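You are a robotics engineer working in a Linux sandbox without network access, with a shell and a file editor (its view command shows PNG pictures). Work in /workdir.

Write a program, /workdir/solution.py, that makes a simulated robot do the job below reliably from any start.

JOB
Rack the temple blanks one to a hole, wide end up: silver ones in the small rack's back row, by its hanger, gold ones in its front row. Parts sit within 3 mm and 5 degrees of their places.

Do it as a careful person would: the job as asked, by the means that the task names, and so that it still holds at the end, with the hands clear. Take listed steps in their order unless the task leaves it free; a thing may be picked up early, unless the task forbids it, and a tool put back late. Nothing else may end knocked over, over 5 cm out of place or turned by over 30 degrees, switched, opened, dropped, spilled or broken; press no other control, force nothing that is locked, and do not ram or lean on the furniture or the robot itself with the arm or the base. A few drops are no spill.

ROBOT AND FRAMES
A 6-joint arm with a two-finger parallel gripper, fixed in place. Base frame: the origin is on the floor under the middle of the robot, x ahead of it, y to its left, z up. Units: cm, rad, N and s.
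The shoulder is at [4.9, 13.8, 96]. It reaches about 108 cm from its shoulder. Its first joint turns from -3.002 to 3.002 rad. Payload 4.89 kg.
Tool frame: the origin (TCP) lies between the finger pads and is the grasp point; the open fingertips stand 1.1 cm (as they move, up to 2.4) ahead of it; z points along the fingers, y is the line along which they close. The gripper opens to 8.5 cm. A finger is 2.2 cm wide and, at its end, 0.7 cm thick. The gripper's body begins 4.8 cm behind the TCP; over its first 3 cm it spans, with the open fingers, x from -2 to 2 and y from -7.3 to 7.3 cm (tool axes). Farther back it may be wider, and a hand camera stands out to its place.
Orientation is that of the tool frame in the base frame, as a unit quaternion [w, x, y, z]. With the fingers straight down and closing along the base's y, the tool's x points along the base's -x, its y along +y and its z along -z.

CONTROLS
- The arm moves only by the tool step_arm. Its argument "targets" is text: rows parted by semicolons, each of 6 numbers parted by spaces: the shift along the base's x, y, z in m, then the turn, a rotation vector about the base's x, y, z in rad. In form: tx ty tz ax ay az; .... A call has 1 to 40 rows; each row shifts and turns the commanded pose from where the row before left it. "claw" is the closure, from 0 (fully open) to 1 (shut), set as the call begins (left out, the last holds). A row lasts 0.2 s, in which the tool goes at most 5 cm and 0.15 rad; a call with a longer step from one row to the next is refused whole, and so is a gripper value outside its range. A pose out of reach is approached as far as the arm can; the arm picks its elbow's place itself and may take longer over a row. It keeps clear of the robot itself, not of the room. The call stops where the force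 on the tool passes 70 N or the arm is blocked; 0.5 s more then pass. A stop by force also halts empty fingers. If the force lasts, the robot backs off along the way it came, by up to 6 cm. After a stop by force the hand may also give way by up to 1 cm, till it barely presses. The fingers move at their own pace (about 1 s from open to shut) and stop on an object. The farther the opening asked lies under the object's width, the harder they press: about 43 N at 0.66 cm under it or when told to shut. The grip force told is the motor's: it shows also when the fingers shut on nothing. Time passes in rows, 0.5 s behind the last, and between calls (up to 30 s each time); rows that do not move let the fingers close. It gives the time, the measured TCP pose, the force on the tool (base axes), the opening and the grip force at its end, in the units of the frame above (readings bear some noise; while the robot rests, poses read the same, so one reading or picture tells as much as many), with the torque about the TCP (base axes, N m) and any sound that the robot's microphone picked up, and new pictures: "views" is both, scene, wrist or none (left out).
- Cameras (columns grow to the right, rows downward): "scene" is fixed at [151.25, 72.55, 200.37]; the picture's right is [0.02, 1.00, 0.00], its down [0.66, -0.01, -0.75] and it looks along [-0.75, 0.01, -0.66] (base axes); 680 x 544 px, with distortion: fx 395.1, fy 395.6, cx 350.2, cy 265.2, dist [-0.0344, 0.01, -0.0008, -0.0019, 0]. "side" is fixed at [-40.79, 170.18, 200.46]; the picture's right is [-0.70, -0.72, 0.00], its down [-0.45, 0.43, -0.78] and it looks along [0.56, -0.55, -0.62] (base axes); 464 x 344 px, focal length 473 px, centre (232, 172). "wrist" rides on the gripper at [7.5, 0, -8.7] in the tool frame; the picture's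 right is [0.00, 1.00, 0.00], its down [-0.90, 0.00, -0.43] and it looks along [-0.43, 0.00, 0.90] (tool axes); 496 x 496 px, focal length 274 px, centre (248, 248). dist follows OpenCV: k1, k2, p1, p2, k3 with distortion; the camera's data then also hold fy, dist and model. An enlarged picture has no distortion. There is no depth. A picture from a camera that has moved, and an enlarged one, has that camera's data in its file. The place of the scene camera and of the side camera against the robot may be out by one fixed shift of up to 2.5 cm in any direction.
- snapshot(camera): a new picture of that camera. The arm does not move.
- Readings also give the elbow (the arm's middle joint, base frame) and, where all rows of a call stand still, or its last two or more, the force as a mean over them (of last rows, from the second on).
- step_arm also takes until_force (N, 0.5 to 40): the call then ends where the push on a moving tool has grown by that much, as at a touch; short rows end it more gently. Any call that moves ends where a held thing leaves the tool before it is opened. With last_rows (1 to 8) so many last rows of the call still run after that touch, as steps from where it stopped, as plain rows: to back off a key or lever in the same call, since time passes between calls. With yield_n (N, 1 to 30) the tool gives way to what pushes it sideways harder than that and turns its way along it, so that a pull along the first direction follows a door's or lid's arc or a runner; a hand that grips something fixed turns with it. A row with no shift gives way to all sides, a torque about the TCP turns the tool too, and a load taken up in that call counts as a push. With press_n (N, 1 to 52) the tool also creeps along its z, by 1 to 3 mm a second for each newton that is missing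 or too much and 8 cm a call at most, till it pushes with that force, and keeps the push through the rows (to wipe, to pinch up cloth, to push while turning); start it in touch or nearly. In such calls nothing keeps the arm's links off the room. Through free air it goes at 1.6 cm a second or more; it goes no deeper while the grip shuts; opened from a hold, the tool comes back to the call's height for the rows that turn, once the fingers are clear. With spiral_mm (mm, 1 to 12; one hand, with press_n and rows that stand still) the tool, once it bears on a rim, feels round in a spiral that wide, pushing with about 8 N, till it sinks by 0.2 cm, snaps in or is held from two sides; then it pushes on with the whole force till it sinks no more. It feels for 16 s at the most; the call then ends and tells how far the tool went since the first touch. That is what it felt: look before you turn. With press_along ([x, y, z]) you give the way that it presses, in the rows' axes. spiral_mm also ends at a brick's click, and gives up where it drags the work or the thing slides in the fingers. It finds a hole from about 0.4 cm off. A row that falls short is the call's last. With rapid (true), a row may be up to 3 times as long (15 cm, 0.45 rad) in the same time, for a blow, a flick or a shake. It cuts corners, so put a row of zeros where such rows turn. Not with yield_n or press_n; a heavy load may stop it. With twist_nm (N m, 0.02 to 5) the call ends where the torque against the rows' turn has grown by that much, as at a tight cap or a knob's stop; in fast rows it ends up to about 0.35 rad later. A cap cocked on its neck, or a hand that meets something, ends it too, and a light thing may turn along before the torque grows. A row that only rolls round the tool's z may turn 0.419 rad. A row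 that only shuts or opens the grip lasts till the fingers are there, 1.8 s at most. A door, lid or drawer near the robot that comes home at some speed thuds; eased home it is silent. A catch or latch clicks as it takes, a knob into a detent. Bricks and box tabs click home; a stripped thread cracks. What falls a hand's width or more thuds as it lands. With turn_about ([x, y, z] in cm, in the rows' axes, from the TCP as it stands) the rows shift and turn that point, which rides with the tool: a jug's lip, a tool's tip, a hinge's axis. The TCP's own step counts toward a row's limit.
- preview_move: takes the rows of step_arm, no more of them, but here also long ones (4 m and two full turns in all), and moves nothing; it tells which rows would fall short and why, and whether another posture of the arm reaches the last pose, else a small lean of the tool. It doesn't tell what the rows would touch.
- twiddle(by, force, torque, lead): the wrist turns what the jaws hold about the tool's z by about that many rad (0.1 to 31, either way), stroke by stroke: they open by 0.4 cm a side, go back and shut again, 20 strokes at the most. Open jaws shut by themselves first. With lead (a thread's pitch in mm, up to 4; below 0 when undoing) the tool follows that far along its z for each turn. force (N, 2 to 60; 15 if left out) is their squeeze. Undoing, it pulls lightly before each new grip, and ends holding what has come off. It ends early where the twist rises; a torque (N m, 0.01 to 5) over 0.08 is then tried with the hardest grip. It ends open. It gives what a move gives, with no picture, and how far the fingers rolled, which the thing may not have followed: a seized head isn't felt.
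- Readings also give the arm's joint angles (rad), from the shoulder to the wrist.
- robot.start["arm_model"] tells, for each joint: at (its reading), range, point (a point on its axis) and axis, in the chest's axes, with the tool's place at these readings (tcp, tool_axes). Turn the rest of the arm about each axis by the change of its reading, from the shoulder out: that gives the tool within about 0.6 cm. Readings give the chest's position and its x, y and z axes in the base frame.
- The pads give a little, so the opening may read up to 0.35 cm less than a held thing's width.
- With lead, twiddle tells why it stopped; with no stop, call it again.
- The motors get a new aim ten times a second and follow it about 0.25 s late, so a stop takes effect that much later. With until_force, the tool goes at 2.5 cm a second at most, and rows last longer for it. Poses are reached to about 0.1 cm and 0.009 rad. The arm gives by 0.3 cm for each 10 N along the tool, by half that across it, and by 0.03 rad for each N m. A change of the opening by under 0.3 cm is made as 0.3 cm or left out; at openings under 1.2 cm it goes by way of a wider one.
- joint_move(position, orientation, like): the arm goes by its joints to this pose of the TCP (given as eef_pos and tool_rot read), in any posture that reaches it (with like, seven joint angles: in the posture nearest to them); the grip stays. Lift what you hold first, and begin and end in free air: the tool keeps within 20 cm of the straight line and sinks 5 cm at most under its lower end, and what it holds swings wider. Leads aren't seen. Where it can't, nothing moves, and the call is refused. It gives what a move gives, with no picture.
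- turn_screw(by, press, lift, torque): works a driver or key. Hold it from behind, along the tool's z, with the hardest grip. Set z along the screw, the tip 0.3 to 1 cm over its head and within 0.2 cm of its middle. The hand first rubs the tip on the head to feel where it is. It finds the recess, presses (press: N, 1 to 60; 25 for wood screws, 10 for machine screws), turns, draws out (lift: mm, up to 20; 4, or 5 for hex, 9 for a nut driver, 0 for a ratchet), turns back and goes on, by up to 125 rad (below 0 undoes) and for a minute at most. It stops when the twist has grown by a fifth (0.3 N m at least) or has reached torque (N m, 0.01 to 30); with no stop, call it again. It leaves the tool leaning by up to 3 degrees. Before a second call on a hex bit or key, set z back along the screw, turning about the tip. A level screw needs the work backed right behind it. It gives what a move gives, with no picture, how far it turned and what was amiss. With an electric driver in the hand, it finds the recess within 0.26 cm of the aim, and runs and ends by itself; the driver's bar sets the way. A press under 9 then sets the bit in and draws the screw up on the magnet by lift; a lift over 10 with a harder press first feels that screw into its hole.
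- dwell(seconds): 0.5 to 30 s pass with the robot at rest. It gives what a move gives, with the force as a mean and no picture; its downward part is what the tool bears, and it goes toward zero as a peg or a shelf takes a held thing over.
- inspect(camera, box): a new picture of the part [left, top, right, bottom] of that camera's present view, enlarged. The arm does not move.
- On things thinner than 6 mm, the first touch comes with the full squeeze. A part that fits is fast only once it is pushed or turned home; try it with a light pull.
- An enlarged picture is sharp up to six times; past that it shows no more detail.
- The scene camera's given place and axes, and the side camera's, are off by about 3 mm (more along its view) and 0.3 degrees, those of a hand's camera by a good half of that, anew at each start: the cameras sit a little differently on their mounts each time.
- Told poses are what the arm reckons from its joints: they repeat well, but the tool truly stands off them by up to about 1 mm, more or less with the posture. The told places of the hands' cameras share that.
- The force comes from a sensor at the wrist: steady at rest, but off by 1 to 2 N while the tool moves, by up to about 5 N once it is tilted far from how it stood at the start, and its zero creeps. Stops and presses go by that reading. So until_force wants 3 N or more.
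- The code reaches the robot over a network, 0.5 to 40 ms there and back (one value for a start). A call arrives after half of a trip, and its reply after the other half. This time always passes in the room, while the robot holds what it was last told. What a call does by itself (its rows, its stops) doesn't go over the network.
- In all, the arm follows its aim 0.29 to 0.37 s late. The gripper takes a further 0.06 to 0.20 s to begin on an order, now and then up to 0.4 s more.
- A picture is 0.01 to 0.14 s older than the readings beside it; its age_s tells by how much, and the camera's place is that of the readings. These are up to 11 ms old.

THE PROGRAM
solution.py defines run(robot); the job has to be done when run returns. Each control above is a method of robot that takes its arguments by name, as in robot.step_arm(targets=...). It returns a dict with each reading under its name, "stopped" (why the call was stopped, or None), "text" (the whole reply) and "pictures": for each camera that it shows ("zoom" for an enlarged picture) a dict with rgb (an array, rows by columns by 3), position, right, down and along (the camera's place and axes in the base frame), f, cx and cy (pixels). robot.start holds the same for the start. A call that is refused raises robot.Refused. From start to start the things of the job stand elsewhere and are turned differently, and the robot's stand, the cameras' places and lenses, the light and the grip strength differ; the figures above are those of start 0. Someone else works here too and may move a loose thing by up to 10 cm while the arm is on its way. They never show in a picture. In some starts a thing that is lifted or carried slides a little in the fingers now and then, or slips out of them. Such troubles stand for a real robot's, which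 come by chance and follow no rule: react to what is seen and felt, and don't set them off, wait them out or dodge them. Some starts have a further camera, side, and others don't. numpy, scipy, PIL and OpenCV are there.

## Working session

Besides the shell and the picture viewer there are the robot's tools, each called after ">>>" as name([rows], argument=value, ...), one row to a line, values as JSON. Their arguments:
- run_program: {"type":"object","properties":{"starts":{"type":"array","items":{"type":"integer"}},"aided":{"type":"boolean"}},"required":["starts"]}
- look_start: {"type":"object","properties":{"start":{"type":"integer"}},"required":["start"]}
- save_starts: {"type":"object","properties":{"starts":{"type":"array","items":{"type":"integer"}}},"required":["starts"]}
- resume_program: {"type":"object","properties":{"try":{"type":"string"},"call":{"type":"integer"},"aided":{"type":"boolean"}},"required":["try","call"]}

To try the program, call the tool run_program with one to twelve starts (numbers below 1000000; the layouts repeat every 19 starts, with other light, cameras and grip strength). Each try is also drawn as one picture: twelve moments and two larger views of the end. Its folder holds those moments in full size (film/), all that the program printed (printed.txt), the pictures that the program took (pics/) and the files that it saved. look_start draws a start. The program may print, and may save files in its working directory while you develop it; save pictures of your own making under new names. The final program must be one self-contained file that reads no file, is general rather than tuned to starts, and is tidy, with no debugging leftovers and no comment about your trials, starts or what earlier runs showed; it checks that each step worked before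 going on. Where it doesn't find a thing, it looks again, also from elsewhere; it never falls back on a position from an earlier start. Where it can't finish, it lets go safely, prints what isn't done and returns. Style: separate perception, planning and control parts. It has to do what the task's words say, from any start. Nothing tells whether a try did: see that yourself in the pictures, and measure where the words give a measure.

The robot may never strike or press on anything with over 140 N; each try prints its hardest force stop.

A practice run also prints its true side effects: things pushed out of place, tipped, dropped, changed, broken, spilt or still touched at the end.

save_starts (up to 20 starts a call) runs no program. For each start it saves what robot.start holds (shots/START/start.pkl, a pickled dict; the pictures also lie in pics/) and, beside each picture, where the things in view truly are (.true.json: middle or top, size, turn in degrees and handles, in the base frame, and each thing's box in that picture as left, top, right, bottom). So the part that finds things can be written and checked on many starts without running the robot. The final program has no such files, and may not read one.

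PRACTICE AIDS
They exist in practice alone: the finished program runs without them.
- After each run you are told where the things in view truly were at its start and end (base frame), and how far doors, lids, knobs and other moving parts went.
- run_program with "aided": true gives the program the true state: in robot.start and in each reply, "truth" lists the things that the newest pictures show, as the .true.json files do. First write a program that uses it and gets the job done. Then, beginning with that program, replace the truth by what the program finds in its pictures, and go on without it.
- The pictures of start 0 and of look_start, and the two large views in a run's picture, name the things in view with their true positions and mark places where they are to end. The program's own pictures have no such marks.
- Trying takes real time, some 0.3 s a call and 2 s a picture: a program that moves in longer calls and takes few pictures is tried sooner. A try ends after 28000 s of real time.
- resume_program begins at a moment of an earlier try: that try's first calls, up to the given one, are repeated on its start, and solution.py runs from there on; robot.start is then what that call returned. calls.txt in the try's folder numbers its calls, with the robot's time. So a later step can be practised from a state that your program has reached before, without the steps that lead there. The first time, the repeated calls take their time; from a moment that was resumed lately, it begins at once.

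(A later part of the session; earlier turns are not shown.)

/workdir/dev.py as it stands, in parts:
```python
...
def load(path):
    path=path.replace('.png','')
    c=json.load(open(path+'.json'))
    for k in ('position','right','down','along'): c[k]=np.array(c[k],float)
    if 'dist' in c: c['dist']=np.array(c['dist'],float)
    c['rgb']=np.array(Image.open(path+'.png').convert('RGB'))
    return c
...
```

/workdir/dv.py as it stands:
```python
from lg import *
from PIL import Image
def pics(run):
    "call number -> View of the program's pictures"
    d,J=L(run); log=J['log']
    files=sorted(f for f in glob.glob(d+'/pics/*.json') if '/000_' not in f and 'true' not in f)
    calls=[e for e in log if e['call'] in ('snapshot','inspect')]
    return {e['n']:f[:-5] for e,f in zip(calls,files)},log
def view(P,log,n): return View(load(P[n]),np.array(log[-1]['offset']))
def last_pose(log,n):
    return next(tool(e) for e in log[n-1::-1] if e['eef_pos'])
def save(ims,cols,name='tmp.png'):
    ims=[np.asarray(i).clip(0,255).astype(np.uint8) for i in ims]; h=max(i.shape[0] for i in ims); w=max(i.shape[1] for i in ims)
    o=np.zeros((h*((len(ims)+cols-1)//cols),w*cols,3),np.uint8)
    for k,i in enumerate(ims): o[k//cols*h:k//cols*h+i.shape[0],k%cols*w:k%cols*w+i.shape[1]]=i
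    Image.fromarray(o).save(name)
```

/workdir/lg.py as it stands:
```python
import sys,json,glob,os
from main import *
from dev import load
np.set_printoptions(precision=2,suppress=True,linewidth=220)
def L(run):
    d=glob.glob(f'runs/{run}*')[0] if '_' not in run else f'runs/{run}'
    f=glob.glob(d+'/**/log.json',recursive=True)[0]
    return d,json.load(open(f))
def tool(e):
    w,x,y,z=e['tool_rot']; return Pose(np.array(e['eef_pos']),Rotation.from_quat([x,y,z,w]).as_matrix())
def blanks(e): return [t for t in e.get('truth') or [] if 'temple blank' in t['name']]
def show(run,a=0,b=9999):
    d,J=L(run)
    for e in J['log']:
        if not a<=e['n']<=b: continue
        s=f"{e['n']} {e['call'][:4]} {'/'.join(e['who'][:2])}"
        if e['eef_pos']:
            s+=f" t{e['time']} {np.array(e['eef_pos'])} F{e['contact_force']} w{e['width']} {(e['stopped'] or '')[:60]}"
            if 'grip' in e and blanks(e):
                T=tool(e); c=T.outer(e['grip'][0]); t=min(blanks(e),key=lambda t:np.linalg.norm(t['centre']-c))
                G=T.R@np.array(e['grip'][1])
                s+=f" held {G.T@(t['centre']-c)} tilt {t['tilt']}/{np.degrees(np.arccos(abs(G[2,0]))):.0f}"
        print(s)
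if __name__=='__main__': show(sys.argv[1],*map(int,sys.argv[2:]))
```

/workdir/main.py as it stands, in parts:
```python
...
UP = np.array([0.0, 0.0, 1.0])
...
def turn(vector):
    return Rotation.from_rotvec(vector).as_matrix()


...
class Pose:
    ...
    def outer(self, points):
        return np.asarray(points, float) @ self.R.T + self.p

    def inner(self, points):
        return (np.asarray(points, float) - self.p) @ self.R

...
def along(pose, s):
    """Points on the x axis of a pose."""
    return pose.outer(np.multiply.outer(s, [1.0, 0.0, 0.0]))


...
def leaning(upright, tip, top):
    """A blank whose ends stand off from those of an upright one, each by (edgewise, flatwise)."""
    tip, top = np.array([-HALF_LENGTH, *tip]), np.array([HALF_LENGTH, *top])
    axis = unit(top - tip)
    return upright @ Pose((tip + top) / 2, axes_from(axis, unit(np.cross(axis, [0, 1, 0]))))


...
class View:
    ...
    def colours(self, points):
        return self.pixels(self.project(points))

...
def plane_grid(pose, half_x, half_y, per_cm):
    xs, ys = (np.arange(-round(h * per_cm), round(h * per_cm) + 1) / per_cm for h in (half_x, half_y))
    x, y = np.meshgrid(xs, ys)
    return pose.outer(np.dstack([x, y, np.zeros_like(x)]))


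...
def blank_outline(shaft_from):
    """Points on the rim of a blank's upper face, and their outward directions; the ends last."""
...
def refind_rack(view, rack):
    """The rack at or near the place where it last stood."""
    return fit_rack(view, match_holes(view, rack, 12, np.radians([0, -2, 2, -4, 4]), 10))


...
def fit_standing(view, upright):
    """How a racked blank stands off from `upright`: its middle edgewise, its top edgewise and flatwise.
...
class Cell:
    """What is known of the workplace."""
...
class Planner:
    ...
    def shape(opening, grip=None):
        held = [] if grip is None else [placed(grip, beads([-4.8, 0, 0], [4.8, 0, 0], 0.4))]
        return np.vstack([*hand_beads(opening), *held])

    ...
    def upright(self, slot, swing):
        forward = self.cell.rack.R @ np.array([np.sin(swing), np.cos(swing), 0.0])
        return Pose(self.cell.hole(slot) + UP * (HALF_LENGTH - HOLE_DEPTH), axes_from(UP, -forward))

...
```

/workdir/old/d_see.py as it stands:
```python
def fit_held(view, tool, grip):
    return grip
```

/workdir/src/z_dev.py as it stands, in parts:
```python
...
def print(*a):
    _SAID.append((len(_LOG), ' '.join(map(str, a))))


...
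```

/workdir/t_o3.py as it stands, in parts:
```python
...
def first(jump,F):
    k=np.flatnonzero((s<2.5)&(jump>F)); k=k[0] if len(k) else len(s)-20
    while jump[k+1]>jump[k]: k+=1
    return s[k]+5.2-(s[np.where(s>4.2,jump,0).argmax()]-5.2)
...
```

View /workdir/tmp.png

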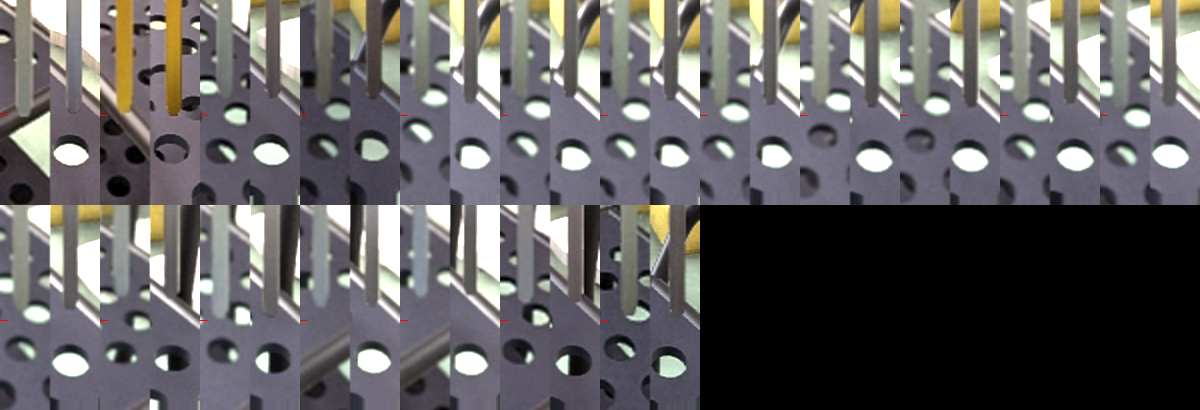

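```bash
cd /workdir && cat > t_o4.py <<'E'
from t_o3 import *
def jumps2(im):
    shade=gaussian_filter1d(np.log(cv2.blur(im.astype(np.float32),(1,3))[9:16]+40),2.5,axis=1)
    jump=np.pad(np.linalg.norm(shade[:,12:]-shade[:,:-12],axis=2),((0,0),(6,6)))
    return jump[(jump[:,(s<2.5)&(s>-4.4)]**2).sum(1).argmin()]
J=[jumps2(d[3][0]) for d in D]
for F in (0.13,0.16,0.2,0.24):
    d=np.array([first(j,F) for j in J]); print(F,np.percentile(d,[1,5,25,50,75,95,99]),(d>0.28).sum(),(d>0.6).sum(),(d<-0.14).sum())
E
python t_o4.py
cat > t_st.py <<'E'
from dv import *
import pickle
def gather(pat):
    S=[]
    for p in sorted(glob.glob(f'runs/{pat}*')):
        run=os.path.basename(p); P,log=pics(run)
        for n in P:
            e=log[n-1]
            if e['who'][:2]==['zoom','check_row']:
                v=view(P,log,n); cell=Cell(); cell.rack=refind_rack(v,Pose(*map(np.array,e['rack'])))
                if cell.rack is None: print('no rack',run,n); continue
                pl=Planner(None,cell); v.rgb=v.rgb.astype(np.uint8); items=[]
                for r,k,sw in e['filled']:
                    if r!=e['filled'][-1][0]: continue
                    up=pl.upright((r,k),sw); t=min(blanks(e),key=lambda t:np.linalg.norm(t['centre']-up.p))
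                    items.append((k,up,up.inner(t['centre']),t['tilt']))
                S.append((run[-2:],n,r,v,items))
    return S
if __name__=='__main__':
    S=gather(sys.argv[1]); pickle.dump(S,open('st%s.pkl'%sys.argv[1],'wb')); last=None
    for run,n,r,v,items in S:
        if run!=last: print('\n',run,end=': ')
        last=run; k,up,o,t=items[-1]; print(f'{o[1]:+.2f}/{o[2]:+.2f}/{t}',end=' ')
    ims=[S[i][3].rgb for i in (3,6,10,13,30,45)]; save(ims,3)
E
python t_st.py 011
```

```text
0.13 [-0.2  -0.12  0.    0.08  0.14  0.26  0.32] 10 1 6
0.16 [-0.31 -0.12  0.    0.06  0.14  0.24  0.32] 8 1 10
0.2 [-0.47 -0.26 -0.02  0.06  0.12  0.22  0.32] 4 1 21
0.24 [-0.5  -0.36 -0.04  0.04  0.12  0.22  0.32] 4 1 34

 19: -0.29/+0.06/3 -0.29/+0.12/3 -0.33/+0.14/4 -0.37/+0.10/4 -0.30/+0.17/4 -0.33/+0.13/5 -0.12/-0.27/9 -0.37/+0.05/4 -0.29/+0.14/3 -0.32/+0.08/4 -0.34/+0.02/5 -0.40/+0.10/5 -0.31/+0.08/4 -0.34/+0.04/4 
 23: -0.15/+0.12/4 -0.21/+0.17/3 -0.25/+0.16/3 -0.18/+0.13/4 -0.20/+0.09/3 -0.24/+0.14/3 -0.25/+0.09/4 -0.24/+0.15/4 -0.16/+0.11/3 -0.14/+0.06/4 -0.19/+0.10/3 -0.21/+0.09/5 -0.22/+0.01/4 -0.15/+0.10/4 
 24: -0.33/+0.09/4 -0.37/+0.15/4 -0.30/+0.11/4 
 26: -0.13/-0.35/6 -0.31/+0.02/4 -0.26/+0.01/3 -0.24/+0.06/4 
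 27: -0.20/+0.05/3 -0.15/+0.12/3 
 28: -0.25/-0.08/3 -0.27/+0.09/4 -0.21/-0.05/3 -0.26/+0.03/3 
 29: -0.19/+0.14/3 -0.22/+0.18/3 -0.20/+0.03/3 -0.20/+0.15/3 -0.22/+0.19/3 
 30: -0.28/+0.25/3 -0.26/+0.30/3 -0.05/-0.10/8 -0.20/+0.13/3 -0.25/+0.20/3 -0.28/+0.18/4 -0.21/+0.17/3 -0.31/+0.19/3 -0.26/+0.17/3 -0.30/+0.22/3 -0.34/+0.18/4 -0.24/+0.17/3 -0.30/+0.19/3 -0.32/+0.16/3 
 31: -0.30/+0.14/3 -0.34/+0.19/3 -0.24/+0.10/3 -0.33/+0.16/3 
 32: -0.13/+0.15/3 -0.17/+0.19/4 -0.12/+0.11/4 +0.09/-0.20/8 -0.08/+0.14/4 
 34: -0.28/+0.16/3 -0.28/+0.19/3 -0.32/+0.16/3 -0.33/+0.12/3 -0.30/+0.21/4 -0.31/+0.05/4 
 37: -0.45/+0.06/3 
```

View /workdir/tmp.png

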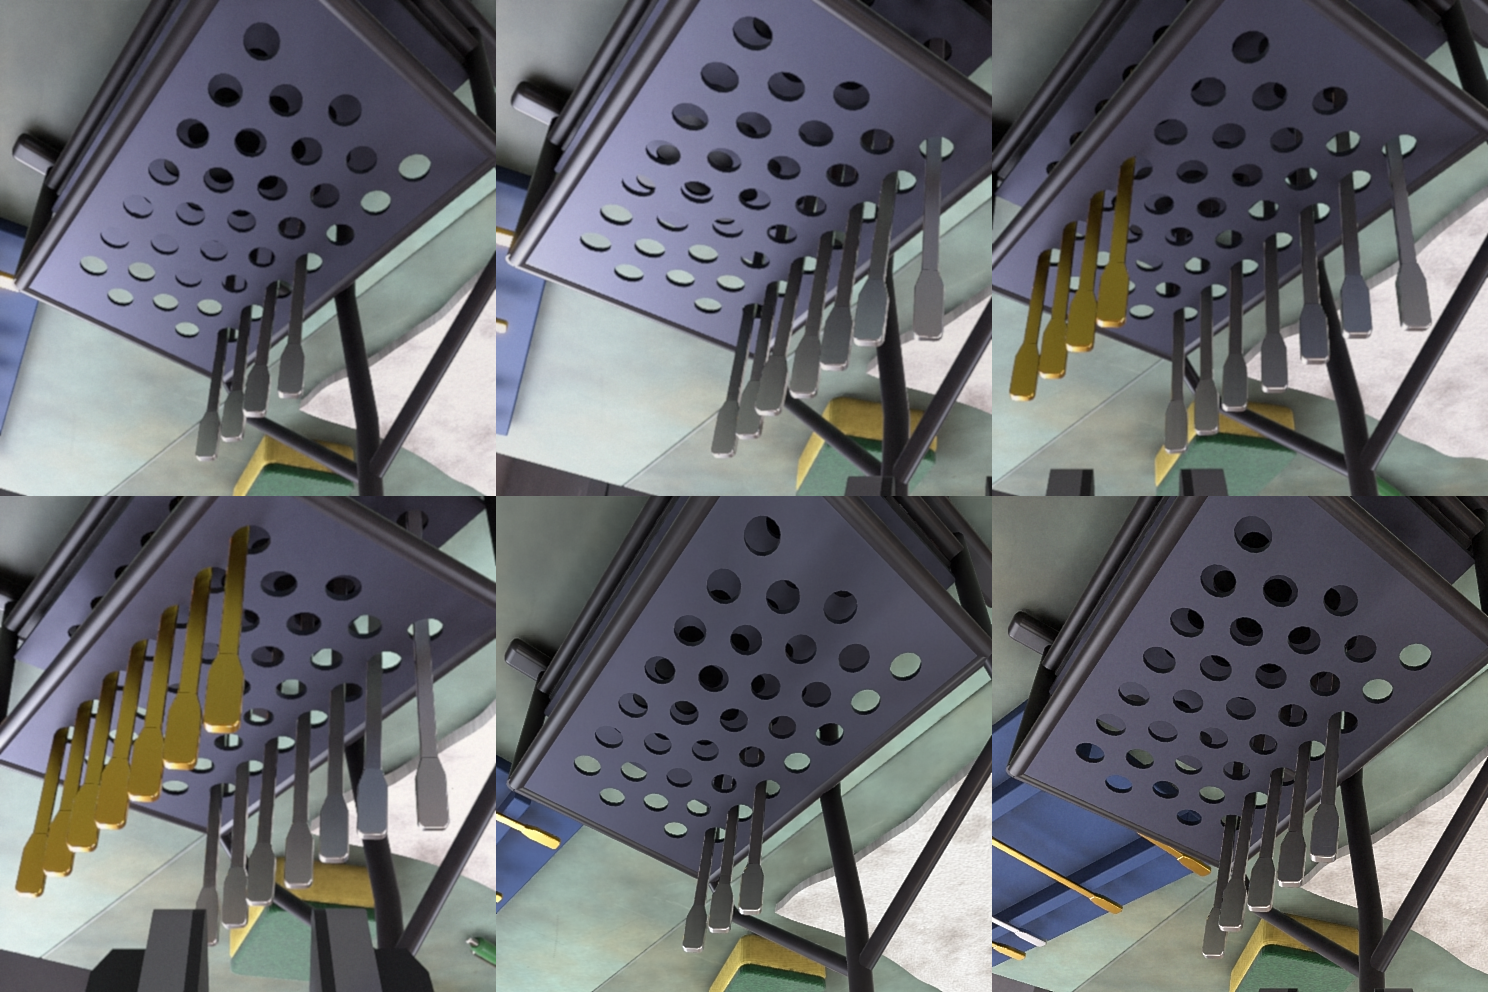

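```bash
cd /workdir && cat > t_st2.py <<'E'
from dv import *
import pickle,time
S=pickle.load(open('st%s.pkl'%sys.argv[1],'rb')); last=None; ims=[]
for run,n,r,v,items in S:
    v.rgb=v.rgb.astype(np.float32)
    if run!=last: print('\n'+run,end=': ')
    last=run; k,up,o,t=items[-1]; x=fit_standing(v,up)
    if x is None: print('None',end=' '); continue
    g=leaning(up,(2*x[0]-x[1],0),x[1:]); tl=np.degrees(np.arccos(g.R[2,0]))
    print(f'{x[0]:+.2f},{x[1]:+.2f},{x[2]:+.2f}:{tl:.1f}/{t}',end=' ')
    if len(ims)<24 and (t>4 or n%4==0):
        im=v.colours(plane_grid(Pose(along(up,3.2),up.R@turn(UP*np.pi/2)),1.5,3.8,33)).copy()
        P=g.outer(blank_outline(0.4)[0]); sight=P-v.camera.p; nrm=up.R[:,2]; P=v.camera.p+sight*(((up.p-v.camera.p)@nrm)/(sight@nrm))[:,None]; L=up.inner(P)
        for s_,y,_ in L:
            a,b=int((3.8-(s_-3.2))*33),int((1.5+y)*33)
            if 0<=a<im.shape[0] and 0<=b<im.shape[1]: im[a,b]=(255,0,0)
        ims.append(im[::-1][::-1])
save(ims,12)
E
python t_st2.py 011
```

```text
19: -0.25,-0.53,-0.17:3.3/3 -0.31,-0.60,-1.22:7.4/3 -0.29,-0.73,-0.14:4.8/4 -0.25,-0.58,+0.16:3.7/4 None -0.29,-0.71,+0.02:4.6/5 -0.09,-0.22,-1.00:5.7/9 -0.27,-0.62,+0.12:3.9/4 -0.27,-0.56,+0.07:3.3/3 -0.26,-0.59,+0.38:4.2/4 -0.29,-0.68,-0.08:4.3/5 -0.26,-0.66,+0.17:4.4/5 -0.27,-0.67,-0.05:4.4/4 -0.28,-0.62,+0.01:3.8/4 
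23: -0.24,-0.55,+0.36:3.9/4 -0.26,-0.58,+0.37:4.0/3 -0.28,-0.58,-0.24:3.5/3 -0.25,-0.56,+0.41:4.1/4 None -0.29,-0.55,+0.05:2.9/3 -0.26,-0.62,+0.28:4.3/4 -0.26,-0.56,+0.36:3.9/4 -0.26,-0.55,+0.27:3.5/3 -0.25,-0.59,+0.34:4.2/4 -0.27,-0.55,+0.11:3.1/3 -0.27,-0.68,-0.01:4.5/5 -0.25,-0.57,+0.18:3.6/4 -0.26,-0.58,+0.04:3.5/4 
24: -0.22,-0.58,+0.33:4.4/4 -0.27,-0.59,+0.32:3.9/4 -0.27,-0.59,-0.16:3.6/4 
26: -0.08,-0.25,-0.50:3.3/6 -0.24,-0.60,+0.37:4.5/4 -0.25,-0.53,-0.37:3.7/3 -0.23,-0.60,+0.16:4.2/4 
27: -0.25,-0.51,+0.41:3.6/3 -0.25,-0.56,+0.44:4.2/3 
28: -0.20,-0.45,+0.29:3.2/3 -0.23,-0.63,+0.35:4.8/4 -0.26,-0.53,-0.27:3.3/3 -0.24,-0.51,+0.33:3.4/3 
29: -0.23,-0.54,+0.37:4.0/3 -0.22,-0.58,+0.38:4.4/3 -0.24,-0.55,-0.28:3.8/3 -0.21,-0.50,+0.38:3.8/3 None 
30: -0.23,-0.49,+0.20:3.0/3 -0.26,-0.60,+0.40:4.3/3 -0.08,-0.15,-0.87:4.9/8 -0.23,-0.55,+0.13:3.6/3 None -0.25,-0.58,-0.24:3.8/4 -0.28,-0.52,-0.67:4.6/3 -0.25,-0.49,-0.17:2.8/3 -0.26,-0.54,+0.16:3.2/3 -0.28,-0.57,+0.05:3.2/3 -0.28,-0.58,-0.13:3.4/4 -0.26,-0.52,-0.17:3.0/3 -0.28,-0.60,+0.06:3.6/3 -0.29,-0.57,-0.09:3.2/3 
31: -0.23,-0.49,+0.39:3.6/3 -0.23,-0.62,+0.44:5.0/3 -0.23,-0.54,-0.53:4.4/3 -0.24,-0.55,+0.34:3.9/3 
32: -0.25,-0.47,+0.20:2.7/3 -0.28,-0.55,+0.23:3.2/4 -0.26,-0.66,-0.31:4.7/4 -0.08,-0.16,-1.28:7.1/8 None 
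34: -0.26,-0.58,-0.92:6.2/3 -0.26,-0.56,+0.42:4.0/3 -0.29,-0.58,-0.35:3.7/3 -0.23,-0.49,+0.22:3.1/3 None -0.24,-0.55,-0.12:3.4/4 
37: -0.20,-0.50,+0.16:3.4/3 
```

View /workdir/tmp.png

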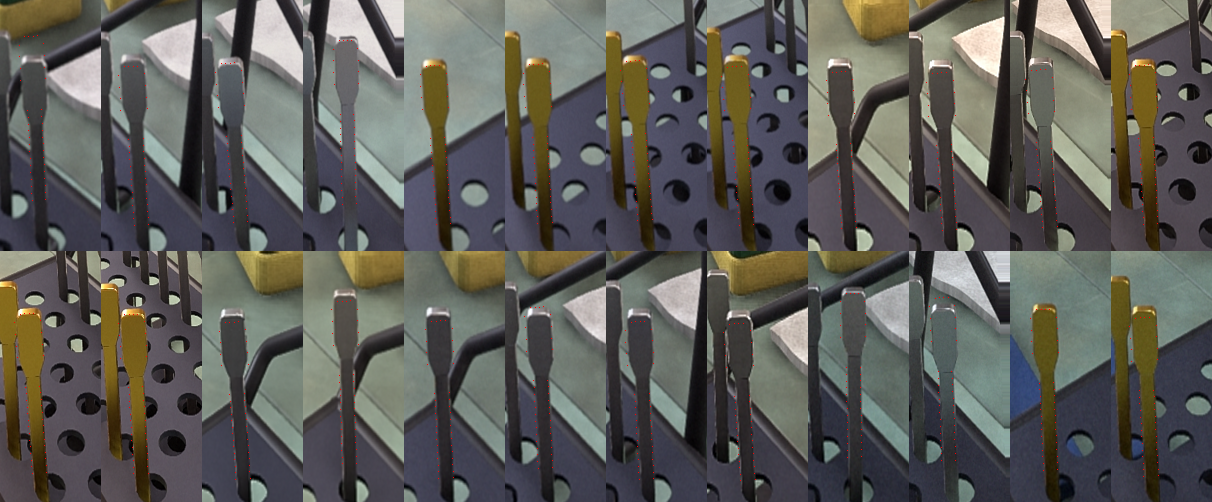

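```bash
cd /workdir && ls && wc -l src/* && cat build.sh && cat src/a_head.py src/b_see.py
```

```text
build.sh
calib.py
calib2.py
col.pkl
dev.py
dv.py
ed.py
hov.pkl
hov.py
ins.py
kin.py
lg.py
main.py
mont.py
old
ov.py
over.pkl
p1.txt
p2.txt
pair.pkl
pics
pl.py
rel.py
runs
shots
slip.py
solution.py
src
st011.pkl
start0
t2.py
t3.py
t_b.py
t_cal.py
t_col.py
t_h2.py
t_held.py
t_o2.py
t_o3.py
t_o4.py
t_ov.py
t_over.py
t_plan.py
t_see.py
t_st.py
t_st2.py
tmp
tmp.png
  136 src/a_head.py
  132 src/b_see.py
  233 src/c_see.py
   50 src/d_see.py
  401 src/e_plan.py
   98 src/f_ctl.py
  325 src/g_job.py
   68 src/z_dev.py
 1443 total
#!/bin/sh
cd /workdir/src; cat a_head.py b_see.py c_see.py d_see.py e_plan.py f_ctl.py g_job.py > ../main.py
if [ "$1" = final ]; then cp ../main.py ../solution.py; else cat ../main.py z_dev.py $1 > ../solution.py; fi
cd ..; python -c "import solution"
"""Rack the temple blanks, wide end up: silver in the back row, gold in the front row.

Lengths are in cm and angles in rad. The parts: geometry, perception, planning, control, the job.
"""
import itertools
from dataclasses import dataclass

import cv2
import numpy as np
from scipy.ndimage import gaussian_filter1d, maximum_filter
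from scipy.optimize import least_squares
from scipy.spatial.transform import Rotation

# ======================================================================================
# Geometry: the sizes of the things, and poses
# ======================================================================================

UP = np.array([0.0, 0.0, 1.0])
BENCH_GUESS = 76.0              # only to aim the first look; the height is then measured

# The hand, in the tool frame.
FULL_OPENING = 8.5
TIPS_OPEN, TIPS_SHUT = 1.1, 2.39
PAD_HALF_WIDTH = 1.1
CAMERA_PLACE = np.array([7.5, 0.0, -8.8])
CAMERA_AXES = np.array([[0.0, 1.0, 0.0], [-0.903, 0.0, -0.43], [-0.43, 0.0, 0.903]]).T

# A blank, along its axis from its middle towards the wide end.
HALF_LENGTH, NECK = 5.2, 3.3
SHAFT_WIDTH, HEAD_WIDTH, THICKNESS = 0.45, 0.8, 0.3

# A board: x along its two ribs, y towards the side on which the wide ends lie, origin on the bench.
BOARD_HALF = np.array([11.5, 6.2])
BASE_HEIGHT, RIB_HEIGHT = 0.8, 1.95
RIBS, RIB_HALF_WIDTH = (-3.7, 2.8), 0.4
ON_RIBS = RIB_HEIGHT + THICKNESS / 2
BETWEEN_RIBS = -0.7             # the point of a blank on a board that lies midway between the ribs

# The rack: x along the rows, y towards the hanger, origin amid the holes of the top plate.
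PLATE_HEIGHT, HOLE_DEPTH, HOLE_RADIUS = 7.0, 5.0, 0.47
HOLES = np.array([[[1.6 * (k - 3) + (0.4 if row % 2 else -0.4), 1.386 * (row - 2), 0.0]
                   for k in range(7)] for row in range(5)])
ROW_OF = {"silver": 4, "gold": 0}
HANGER = np.array([[0, 5.25, -5], [0, 5.25, 21.2], [0, 4.6, 22.6], [0, 3.05, 23.15],
                   [0, 1.5, 22.6], [0, 0.85, 20.3]])
BRACES = np.array([[-7, 4.2, 0], [-6.8, 5.25, 1.5], [0, 5.25, 7.1], [6.8, 5.25, 1.5], [7, 4.2, 0]])


def unit(v):
    return v / np.linalg.norm(v, axis=-1, keepdims=True)


def level(v):
    return unit(v * np.array([1.0, 1.0, 0.0]))


def heading(angle):
    return np.array([np.cos(angle), np.sin(angle), 0.0])


def azimuth(v):
    return np.arctan2(v[1], v[0])


def turn(vector):
    return Rotation.from_rotvec(vector).as_matrix()


def turn_between(start, end):
    return Rotation.from_matrix(end @ start.T).as_rotvec()


def axes_from(x, z):
    return np.stack([x, np.cross(z, x), z], axis=1)


@dataclass(frozen=True, eq=False)
class Pose:
    p: np.ndarray
    R: np.ndarray

    def __matmul__(self, other):
        return Pose(self.p + self.R @ other.p, self.R @ other.R)

    def inverse(self):
        return Pose(-self.R.T @ self.p, self.R.T)

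    def outer(self, points):
        return np.asarray(points, float) @ self.R.T + self.p

    def inner(self, points):
        return (np.asarray(points, float) - self.p) @ self.R

    def moved(self, shift):
        return Pose(self.p + shift, self.R)


def flat_pose(p, yaw, pitch=0.0):
    return Pose(np.array(p, float), turn(UP * yaw) @ turn([0.0, -pitch, 0.0]))


def corners(pose, half_x, half_y):
    return pose.outer([[x, y, 0] for x in (-half_x, half_x) for y in (-half_y, half_y)])


def along(pose, s):
    """Points on the x axis of a pose."""
    return pose.outer(np.multiply.outer(s, [1.0, 0.0, 0.0]))


def within(points, pose, half_x, half_y, top=np.inf):
    """Which points lie in a rectangle about a pose, and under `top`."""
    x, y, z = np.moveaxis(pose.inner(points), -1, 0)
    return (np.abs(x) < half_x) & (np.abs(y) < half_y) & (z < top)


def leaning(upright, tip, top):
    """A blank whose ends stand off from those of an upright one, each by (edgewise, flatwise)."""
    tip, top = np.array([-HALF_LENGTH, *tip]), np.array([HALF_LENGTH, *top])
    axis = unit(top - tip)
    return upright @ Pose((tip + top) / 2, axes_from(axis, unit(np.cross(axis, [0, 1, 0]))))


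def centred(grip):
    """The pads press a blank into the plane midway between them."""
    axis = unit(grip.R[:, 0] * [1, 0, 1])
    return Pose(grip.p * [1, 0, 1], axes_from(axis, unit(np.cross(axis, [0, np.sign(grip.R[1, 1]), 0]))))


@dataclass(frozen=True, eq=False)
class Blank:
    """Its pose has x towards the wide end and z through the flat of it."""
    pose: Pose
    colour: str


# ======================================================================================
# Perception
# ======================================================================================

OPPONENTS = np.array([[0.2, 0.2, 0.2], [0.6, 0.0, -0.6], [-0.9, 1.8, -0.9]]) / 255


class View:
    """A picture with its camera; `offset` corrects the camera's place, in its own axes."""

    def __init__(self, picture, offset=(0.0, 0.0, 0.0)):
        self.rgb = np.asarray(picture["rgb"], np.float32)
        axes = np.stack([np.asarray(picture[k], float) for k in ("right", "down", "along")], 1)
        self.camera = Pose(np.asarray(picture["position"], float) + axes @ offset, axes)
        self.focal = np.array([picture["f"], picture.get("fy", picture["f"])])
        self.centre = np.array([picture["cx"], picture["cy"]])
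        self.dist = picture.get("dist")
        self.size = np.array(self.rgb.shape[1::-1])

    def slopes(self, points):
        q = self.camera.inner(points)
        return q[..., :2] / np.maximum(q[..., 2:], 1e-3)

    def project(self, points):
        xy = self.slopes(points)
        if self.dist is not None:
            r2 = np.minimum((xy ** 2).sum(-1, keepdims=True), 2.0)
            xy = xy * (1 + self.dist[0] * r2 + self.dist[1] * r2 ** 2)
        return xy * self.focal + self.centre

    def shows(self, points):
        uv = self.project(points)
        return ((uv > 2) & (uv < self.size - 2)).all(-1)

    def pixels(self, uv):
        uv = np.clip(uv - 0.5, -10, 10000).astype(np.float32)
        return cv2.remap(self.rgb, uv[..., 0], uv[..., 1], cv2.INTER_CUBIC,
                         borderMode=cv2.BORDER_REPLICATE).clip(0, 255)

    def colours(self, points):
        return self.pixels(self.project(points))

    def at_height(self, point, z):
        """The point of the same line of sight that has the height z."""
        sight = point - self.camera.p
        return self.camera.p + sight * (z - self.camera.p[2]) / sight[2]


def plane_grid(pose, half_x, half_y, per_cm):
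    xs, ys = (np.arange(-round(h * per_cm), round(h * per_cm) + 1) / per_cm for h in (half_x, half_y))
    x, y = np.meshgrid(xs, ys)
    return pose.outer(np.dstack([x, y, np.zeros_like(x)]))


def tones(rgb):
    """Brightness (with little weight), yellowness and greenness, all as ratios."""
    r, g, b = np.moveaxis(np.log(rgb + 12.0), -1, 0)
    return np.stack([0.15 * (r + g + b), 0.8 * (r - b), 1.6 * g - 0.8 * (r + b)], -1)


def is_blue(rgb):
    r, g, b = np.moveaxis(rgb + 8.0, -1, 0)
    return (b > 1.35 * r) & (b > 1.2 * g)


def edge_profiles(view, points, outward, reach, step=0.02):
    """Edge strength across an outline, at shifts of up to `reach` from each of its points."""
    shifts = np.arange(-reach - 3 * step, reach + 3.5 * step, step)
    across = view.colours(points[:, None] + shifts[:, None] * outward[:, None]) @ OPPONENTS.T
    slope = gaussian_filter1d(across, 1.5, axis=1, order=1)[:, 3:-3]
    return shifts[3:-3], np.linalg.norm(slope, axis=-1)


def nearest_edges(view, points, outward, reach):
    """The shift of each outline point to its edge, and a weight for it."""
    shifts, strength = edge_profiles(view, points, outward, reach)
    best = strength[:, 1:-1].argmax(1) + 1
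    before, peak, after = (strength[np.arange(len(best)), best + k] for k in (-1, 0, 1))
    is_peak = (peak >= before) & (peak >= after) & view.shows(points)
    fraction = np.clip(0.5 * (after - before) / (2 * peak - before - after + 1e-9), -1, 1)
    weight = is_peak * np.minimum(peak / (0.5 * np.median(peak) + 1e-6), 1.0)
    return shifts[best] + fraction * (shifts[1] - shifts[0]), weight


def fit_outline(views, outline, start, spread, reaches):
    """Fit the parameters of `outline` (giving points and outward directions) to the views.

    Gives the parameters and, for each view and point, whether an edge lies on the outline there.
    """
    start, x = np.array(start, float), np.array(start, float)
    for reach in reaches:
        points, outward = outline(x)
        matches = []
        for view in views:
            shift, weight = nearest_edges(view, points, outward, reach)
            matches.append((view, points + shift[:, None] * outward, weight))
        tangent = np.cross(outward, unit(points - views[0].camera.p))

        def errors(params):
            moved = outline(params)[0]
            parts = [(params - start) / spread]
            for view, edge, weight in matches:
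                normal = unit(np.cross(tangent, edge - view.camera.p))
                parts.append(weight * ((moved - edge) * normal).sum(1) / 0.03)
            return np.concatenate(parts)

        result = least_squares(errors, x, loss="soft_l1", x_scale=spread, max_nfev=15)
        x = result.x
    close = np.abs(result.fun[len(x):]).reshape(len(views), -1) < 2.0
    return x, close & (np.array([weight for _, _, weight in matches]) > 0.3)


def camera_offset(view, tool, width):
    """How far the hand's camera sits from its told place, by the edges of the open pads."""
    points, outward = [], []
    for side in (-1, 1):
        y = side * width / 2
        for t in np.linspace(0, 1, 12):
            points += [[-PAD_HALF_WIDTH, y, 0.5 - 2.2 * t], [1.2 * t - 0.6, y, TIPS_OPEN],
                       [PAD_HALF_WIDTH, y + side * 0.13, 0.4 - 2.8 * t]]
            outward += [[-1, 0, 0], [0, 0, 1], [0, -side, 0]]
    points, outward = tool.outer(points), np.array(outward) @ tool.R.T
    trials = np.array(list(itertools.product(np.arange(-0.6, 0.61, 0.06), repeat=3)))
    seen = points - (trials @ view.camera.R.T)[:, None]
    lit, dark = (np.log(view.colours(seen + k * outward) + 12.0).mean(-1) for k in (0.07, -0.07))
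    contrast = (lit - dark).reshape(len(trials), -1, 3)
    score = np.minimum(np.abs(contrast[..., :2]), 0.4).sum((1, 2)) - np.maximum(contrast[..., 2], -0.4).sum(1)
    offset, on_edge = fit_outline([view], lambda x: (points - view.camera.R @ x, outward),
                                  trials[score.argmax()], np.full(3, 0.3), (0.14, 0.1))
    return offset if on_edge.mean() > 0.7 else None
```

```bash
cd /workdir && cat src/c_see.py src/d_see.py
```

```text
def clear_of_fingers(view, points):
    """Whether the hand's camera shows the points, and beyond the fingertips."""
    return view.shows(points) & (view.slopes(points)[..., 1] < 0.07)


def spot_boards(view, bench):
    """Rough middles of the blue boards within the arm's reach, from a fixed camera."""
    grid = plane_grid(flat_pose([55, 0, bench + 1], 0), 55, 110, 2)
    reach = np.linalg.norm(grid[..., :2], axis=-1)
    blue = is_blue(view.colours(grid)) & view.shows(grid) & (reach > 40) & (reach < 110)
    density = cv2.GaussianBlur(blue.astype(np.float32), (0, 0), 8)
    spots = []
    while len(spots) < 2 and density.max() > 0.25:
        spots.append(grid.reshape(-1, 3)[density.argmax()])
        density[np.linalg.norm(grid - spots[-1], axis=-1) < 22] = 0
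    return spots


def find_boards(view, centre, bench):
    """Poses of the boards that the hand's camera shows whole, but for a half turn."""
    per_cm = 8
    grid = plane_grid(flat_pose([*centre[:2], bench + BASE_HEIGHT / 2], 0), 30, 30, per_cm)
    blue = (is_blue(view.colours(grid)) & view.shows(grid)).astype(np.uint8)
    blue = cv2.morphologyEx(blue, cv2.MORPH_OPEN, np.ones((5, 5), np.uint8))
    blue = cv2.morphologyEx(blue, cv2.MORPH_CLOSE, np.ones((13, 13), np.uint8))
    boards = []
    for contour in cv2.findContours(blue, cv2.RETR_EXTERNAL, cv2.CHAIN_APPROX_SIMPLE)[0]:
        (u, v), (w, h), degrees = cv2.minAreaRect(contour)
        half = np.array([max(w, h), min(w, h)]) / (2 * per_cm)
        if (np.abs(half - BOARD_HALF) < 0.9).all() and cv2.contourArea(contour) > 0.7 * w * h:
            middle = grid[0, 0] + [u / per_cm, v / per_cm, -BASE_HEIGHT / 2]
            boards.append(flat_pose(middle, np.radians(degrees + (90 if h > w else 0))))
    return boards


def blank_outline(shaft_from):
    """Points on the rim of a blank's upper face, and their outward directions; the ends last."""
    rim = [(s, side * SHAFT_WIDTH * 0.48, 0, side) for s in np.linspace(shaft_from, 3, 14) for side in (-1, 1)]
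    rim += [(s, side * HEAD_WIDTH * 0.49, 0, side) for s in np.linspace(3.9, 4.95, 4) for side in (-1, 1)]
    rim += [(-HALF_LENGTH, t, -1, 0) for t in np.linspace(-0.06, 0.06, 4)]
    rim += [(HALF_LENGTH, t, 1, 0) for t in np.linspace(-0.2, 0.2, 4)]
    rim = np.array(rim)
    return (np.column_stack([rim[:, :2], np.full(len(rim), 0.4 * THICKNESS)]),
            np.column_stack([rim[:, 2:], np.zeros(len(rim))]))


RIM, RIM_OUTWARD = blank_outline(-4.8)
SHAFT_SIDES, HEAD_SIDES, TIP_END, HEAD_END = slice(0, -16), slice(-16, -8), slice(-8, -4), slice(-4, None)
ENDS_SEEN_AHEAD = (0.08, 0.04)  # how far up a held blank's axis its rounded ends appear to be


def thin_lines(view, area, half):
    """Middles and directions of lines as wide as a shaft, the most distinct first."""
    per_cm = 10
    grid = plane_grid(area, half, half, per_cm)
    image = tones(view.colours(grid))
    mask = clear_of_fingers(view, grid).astype(np.float32)
    rows, columns = mask.shape
    side = int(np.hypot(rows, columns)) + 1
    best, best_angle = np.zeros_like(mask), np.zeros_like(mask)
    for degrees in range(0, 180, 3):
        matrix = cv2.getRotationMatrix2D((columns / 2, rows / 2), degrees, 1.0)
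        matrix[:, 2] += ((side - columns) / 2, (side - rows) / 2)
        turned = cv2.blur(cv2.warpAffine(image, matrix, (side, side), borderMode=cv2.BORDER_REPLICATE), (7, 2))
        agreement = np.einsum("ijk,ijk->ij", turned - np.roll(turned, 6, 0), turned - np.roll(turned, -6, 0))
        ridge = np.tanh(np.sqrt(np.maximum(agreement, 0)) / 0.4) * cv2.warpAffine(mask, matrix, (side, side))
        score = cv2.warpAffine(cv2.blur(ridge, (10 * per_cm, 3)), matrix, (columns, rows),
                               flags=cv2.WARP_INVERSE_MAP | cv2.INTER_LINEAR)
        best_angle[score > best] = np.radians(degrees)
        best = np.maximum(best, score)
    peaks = np.argwhere((best == maximum_filter(best, 9)) & (best > 0.15))
    peaks = sorted(map(tuple, peaks), key=lambda peak: -best[peak])
    return [Pose(grid[peak], area.R @ turn(UP * best_angle[peak])) for peak in peaks]


def outline_contrast(view, rims, outward):
    """How distinct each of several outlines is in the picture."""
    inside, outside = (tones(view.colours(rims + k * outward)) for k in (-0.12, 0.12))
    return np.sqrt(np.minimum(np.linalg.norm(inside - outside, axis=-1), 0.6)).mean(1)


def most_distinct(view, poses):
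    rims = np.array([pose.outer(RIM) for pose in poses])
    return poses[outline_contrast(view, rims, np.array([RIM_OUTWARD @ pose.R.T for pose in poses])).argmax()]


def match_blank(view, line, aside=0.16):
    """The blank's pose near a line, either way round, at which its outline is most distinct."""
    shifts = np.array([[s, t, 0] for s in np.arange(-2.4, 2.41, 0.1) for t in np.arange(-aside, aside + 0.01, 0.08)])
    poses = []
    for angle in np.radians([-2, -1, 0, 1, 2, 178, 179, 180, 181, 182]):
        pose = Pose(line.p, line.R @ turn(UP * angle))
        score = outline_contrast(view, pose.outer(shifts[:, None] + RIM), RIM_OUTWARD @ pose.R.T)
        poses.append(Pose(pose.outer(shifts[score.argmax()]), pose.R))
    return most_distinct(view, poses)


def fit_blank(views, pose, height_spread, pitch_spread=1e-3):
    """A lying blank's pose fitted to its edges, or None where the edges aren't a blank's."""
    def outline(x):
        guess = flat_pose(x[:3], x[3], x[4])
        return guess.outer(RIM), RIM_OUTWARD @ guess.R.T

    start = [*pose.p, azimuth(pose.R[:, 0]), np.arcsin(pose.R[2, 0])]
    x, on_edge = fit_outline(views, outline, start, np.array([1, 1, height_spread, 0.1, pitch_spread]),
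                             (0.2, 0.16, 0.14))
    shaft, head, tip, top = (on_edge[-1, part].mean() for part in (SHAFT_SIDES, HEAD_SIDES, TIP_END, HEAD_END))
    return flat_pose(x[:3], x[3], x[4]) if shaft > 0.6 and head >= 0.5 and max(tip, top) >= 0.5 else None


def fit_in_depth(first, second, pose, heights):
    """The true height and slope of a blank that the first view shows at `pose`, by a second view."""
    tip, top = along(pose, [-HALF_LENGTH, HALF_LENGTH])
    trials = []
    for z, rise in itertools.product(heights, np.arange(-3, 3.1, 0.15)):
        end = first.at_height(top, z)
        axis = unit(end - first.at_height(tip, z - rise))
        trials.append(flat_pose(end - HALF_LENGTH * axis, azimuth(axis), np.arcsin(axis[2])))
    return fit_blank([first, second], most_distinct(second, trials), 0.5, 0.1)


def metal_of(view, pose):
    """'gold' or 'silver' by a blank's colour; None for any other. A glare can hide the gold."""
    face = [[[s, t, THICKNESS / 2] for s in np.linspace(-4.6, 4.8, 40)] for t in (-0.1, 0, 0.1)]
    rgb = view.colours(pose.outer(face)).reshape(-1, 3)
    _, yellow, green = tones(rgb).T
    if np.percentile(yellow, 80) > 0.33:
        yellowest = yellow >= np.percentile(yellow, 70)
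        return "gold" if 0.1 < np.median(green[yellowest] / yellow[yellowest]) < 1.5 else None
    if np.median(yellow) > -0.24 and abs(np.median(green)) < 0.12 and np.percentile(rgb, 75) > 70:
        return "silver"
    return None


def find_blanks(view, area, half):
    """The blanks that lie in a square area, each taken to be at about the area's height."""
    blanks = []
    for line in thin_lines(view, area, half)[:70]:
        if not metal_of(view, line) or any(on_axis(blank.pose, line) for blank in blanks):
            continue
        pose = fit_blank([view], match_blank(view, line), 0.15)
        colour = pose and metal_of(view, pose)
        if colour and not any(on_axis(blank.pose, pose) for blank in blanks):
            blanks.append(Blank(pose, colour))
    return blanks


def on_axis(pose, line):
    s, t, _ = pose.inner(line.p)
    return abs(s) < 7 and abs(t) < 0.6 and abs(pose.R[:, 0] @ line.R[:, 0]) > 0.97


def hole_map(view, plane, half_x, half_y, per_cm):
    """How much each point of a plane looks like the middle of a hole in a dark plate."""
    grid = plane_grid(plane, half_x, half_y, per_cm)
    rgb = view.colours(grid)
    plate = cv2.medianBlur(rgb.astype(np.uint8), 2 * int(1.1 * per_cm) + 1).astype(np.float32)
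    ratio = np.log((cv2.GaussianBlur(rgb, (0, 0), 0.7) + 8) / (plate + 8))
    unlike = np.minimum(np.linalg.norm(ratio, axis=2) / 0.35, 1)
    radius = np.hypot(*np.mgrid[-per_cm:per_cm + 1, -per_cm:per_cm + 1]) / per_cm
    inner, middle, outer = (np.clip((HOLE_RADIUS + k - radius) * per_cm + 0.5, 0, 1) for k in (-0.2, 0, 0.2))
    kernel = (middle - inner) / (middle - inner).sum() - (outer - middle) / (outer - middle).sum()
    return grid, cv2.filter2D(unlike, -1, kernel.astype(np.float32)) * view.shows(grid)


def match_holes(view, guess, reach, yaws, per_cm):
    """The rack's pose, within `reach` of the guess, at which most holes are seen."""
    grid, response = hole_map(view, guess, reach + 7, reach + 7, per_cm)
    response = cv2.blur(np.maximum(response, 0), (3, 3))
    margin, n = 7 * per_cm, len(response) - 14 * per_cm
    places = grid[margin:margin + n, margin:margin + n]
    preference = 1 + 0.03 * (np.linalg.norm(places - guess.p, axis=-1) < 0.6)
    best_score, best_pose = 0.0, guess
    for yaw in yaws:
        corners = np.round(HOLES.reshape(-1, 3) @ turn(UP * yaw).T * per_cm).astype(int) + margin
        score = sum(response[v:v + n, u:u + n] for u, v, _ in corners) * preference
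        if score.max() > best_score:
            best_score, best_pose = score.max(), Pose(places.reshape(-1, 3)[score.argmax()], guess.R @ turn(UP * yaw))
    return best_pose


def fit_rack(view, rack):
    """The rack's pose fitted to the holes of its top plate, or None if too few are seen."""
    per_cm, window = 25, 9
    for _ in range(3):
        grid, response = hole_map(view, rack, 7, 5, per_cm)
        holes, seen = [], []
        for hole in HOLES.reshape(-1, 3):
            u, v = np.round((hole[:2] + (7, 5)) * per_cm).astype(int) - window
            patch = response[v:v + 2 * window + 1, u:u + 2 * window + 1]
            j, k = np.unravel_index(patch.argmax(), patch.shape)
            if 0 < j < 2 * window and 0 < k < 2 * window and patch[j, k] > 0.25:
                fraction = [0.5 * (c - a) / (2 * b - a - c + 1e-9)
                            for a, b, c in (patch[j, k - 1:k + 2], patch[j - 1:j + 2, k])]
                holes.append(hole)
                seen.append(grid[v + j, u + k] + rack.R[:, :2] @ fraction / per_cm)
        if len(holes) < 12:
            return None
        slopes, distance = view.slopes(np.array(seen)), np.linalg.norm(rack.p - view.camera.p)

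        def errors(x):
            return (view.slopes(flat_pose(x[:3], x[3]).outer(holes)) - slopes).ravel() * distance / 0.02

        result = least_squares(errors, [*rack.p, azimuth(rack.R[:, 0])], loss="cauchy")
        rack = flat_pose(result.x[:3], result.x[3])
    return rack if (np.hypot(*result.fun.reshape(-1, 2).T) < 3).sum() >= 12 else None


def hanger_contrast(view, rack):
    """How much darker than their sides the braces and the rod are, for this pose of the rack."""
    contrast = []
    for start, end in (BRACES[1:3], BRACES[2:4], (BRACES[2], BRACES[2] + 8 * UP)):
        points = rack.outer(np.linspace(start, end, 12))
        aside = 0.8 * unit(np.cross(points[-1] - points[0], points - view.camera.p))
        left, middle, right = np.log(view.colours(np.array([points - aside, points, points + aside])) + 8).mean(-1)
        contrast.append(np.clip(np.minimum(left, right) - middle, 0, 0.5) * view.shows(points))
    return np.mean(contrast)


def find_rack(view, centre, bench, reach):
    """The rack, turned any way, within `reach` of a point; its hanger tells back from front."""
    guess = flat_pose([*centre[:2], bench + PLATE_HEIGHT], 0)
    rough = match_holes(view, guess, reach, np.radians(np.arange(0, 360, 3)), 8)
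    other = match_holes(view, Pose(rough.p, rough.R @ turn(UP * np.pi)), 2, [0.0], 8)
    rough = max((rough, other), key=lambda rack: hanger_contrast(view, rack))
    return fit_rack(view, rough) if hanger_contrast(view, rough) > 0.15 else None


def refind_rack(view, rack):
    """The rack at or near the place where it last stood."""
    return fit_rack(view, match_holes(view, rack, 12, np.radians([0, -2, 2, -4, 4]), 10))


def held_ends(view, pose):
    """Where along a held blank's expected axis its tip and its wide end appear."""
    step = 0.02
    s = np.arange(-7.0, 6.5, step)

    def shade(*offsets):
        strip = pose.outer([[[x, t, 0.0] for x in s] for t in offsets])
        return gaussian_filter1d(np.log(view.colours(strip).mean(0) + 40), 0.04 / step, axis=0)

    middle = shade(-0.08, 0, 0.08)
    jump = np.pad(np.linalg.norm(middle[10:] - middle[:-10], axis=1), 5)
    distinct = np.min([np.linalg.norm(middle - shade(0.36 * side, 0.42 * side), axis=1) for side in (-1, 1)], 0)
    like_shaft = np.minimum(distinct / 0.25, 1) - 0.5 - 2 * np.clip(jump / 0.25 - 0.6, 0, 2)
    shaft = np.flatnonzero(s < NECK - 0.8)
    run = np.cumsum(like_shaft[shaft][::-1])[::-1] * step
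    tip = 8 + (run[16:] + 0.5 * np.minimum(jump[shaft][8:-8], 0.8)).argmax()
    tip += jump[tip - 6:tip + 7].argmax() - 6
    return s[tip], s[np.where(s > NECK + 0.9, jump, 0).argmax()]


def fit_held(view, tool, grip):
    """The pose in the tool frame of a blank held by its wide end, which may have slid and turned."""
    pose = tool @ grip
    tip, top = along(pose, np.subtract(held_ends(view, pose), ENDS_SEEN_AHEAD))
    sight = unit(tip - view.camera.p)
    nearest = view.camera.p + sight * ((top - view.camera.p) @ sight)
    tip = nearest + sight * np.sqrt(max(4 * HALF_LENGTH ** 2 - np.sum((top - nearest) ** 2), 0))
    axis = unit(top - tip)
    return centred(tool.inverse() @ Pose((top + tip) / 2, axes_from(axis, unit(np.cross(axis, pose.R[:, 1])))))


def fit_standing(view, upright):
    """How a racked blank stands off from `upright`: its middle edgewise, its top edgewise and flatwise.

    Seen from above and in front of its flat. None if there is no blank.
    """
    rim, outward = blank_outline(0.4)
    rim[TIP_END], outward[TIP_END] = rim[HEAD_END] * [1, 0.5, 1], outward[HEAD_END]
    rim[-8:, 2] *= -1

    def outline(x):
        guess = leaning(upright, (2 * x[0] - x[1], 0), x[1:])
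        return guess.outer(rim), outward @ guess.R.T

    trials = list(itertools.product((-0.26, -0.13, 0, 0.13, 0.26), np.arange(-1.1, 1.11, 0.1), np.arange(-1.4, 1.41, 0.1)))
    score = outline_contrast(view, *map(np.array, zip(*map(outline, trials))))
    x, on_edge = fit_outline([view], outline, trials[score.argmax()], np.full(3, 0.3), (0.14, 0.1))
    return x if on_edge.mean() > 0.55 else None
```

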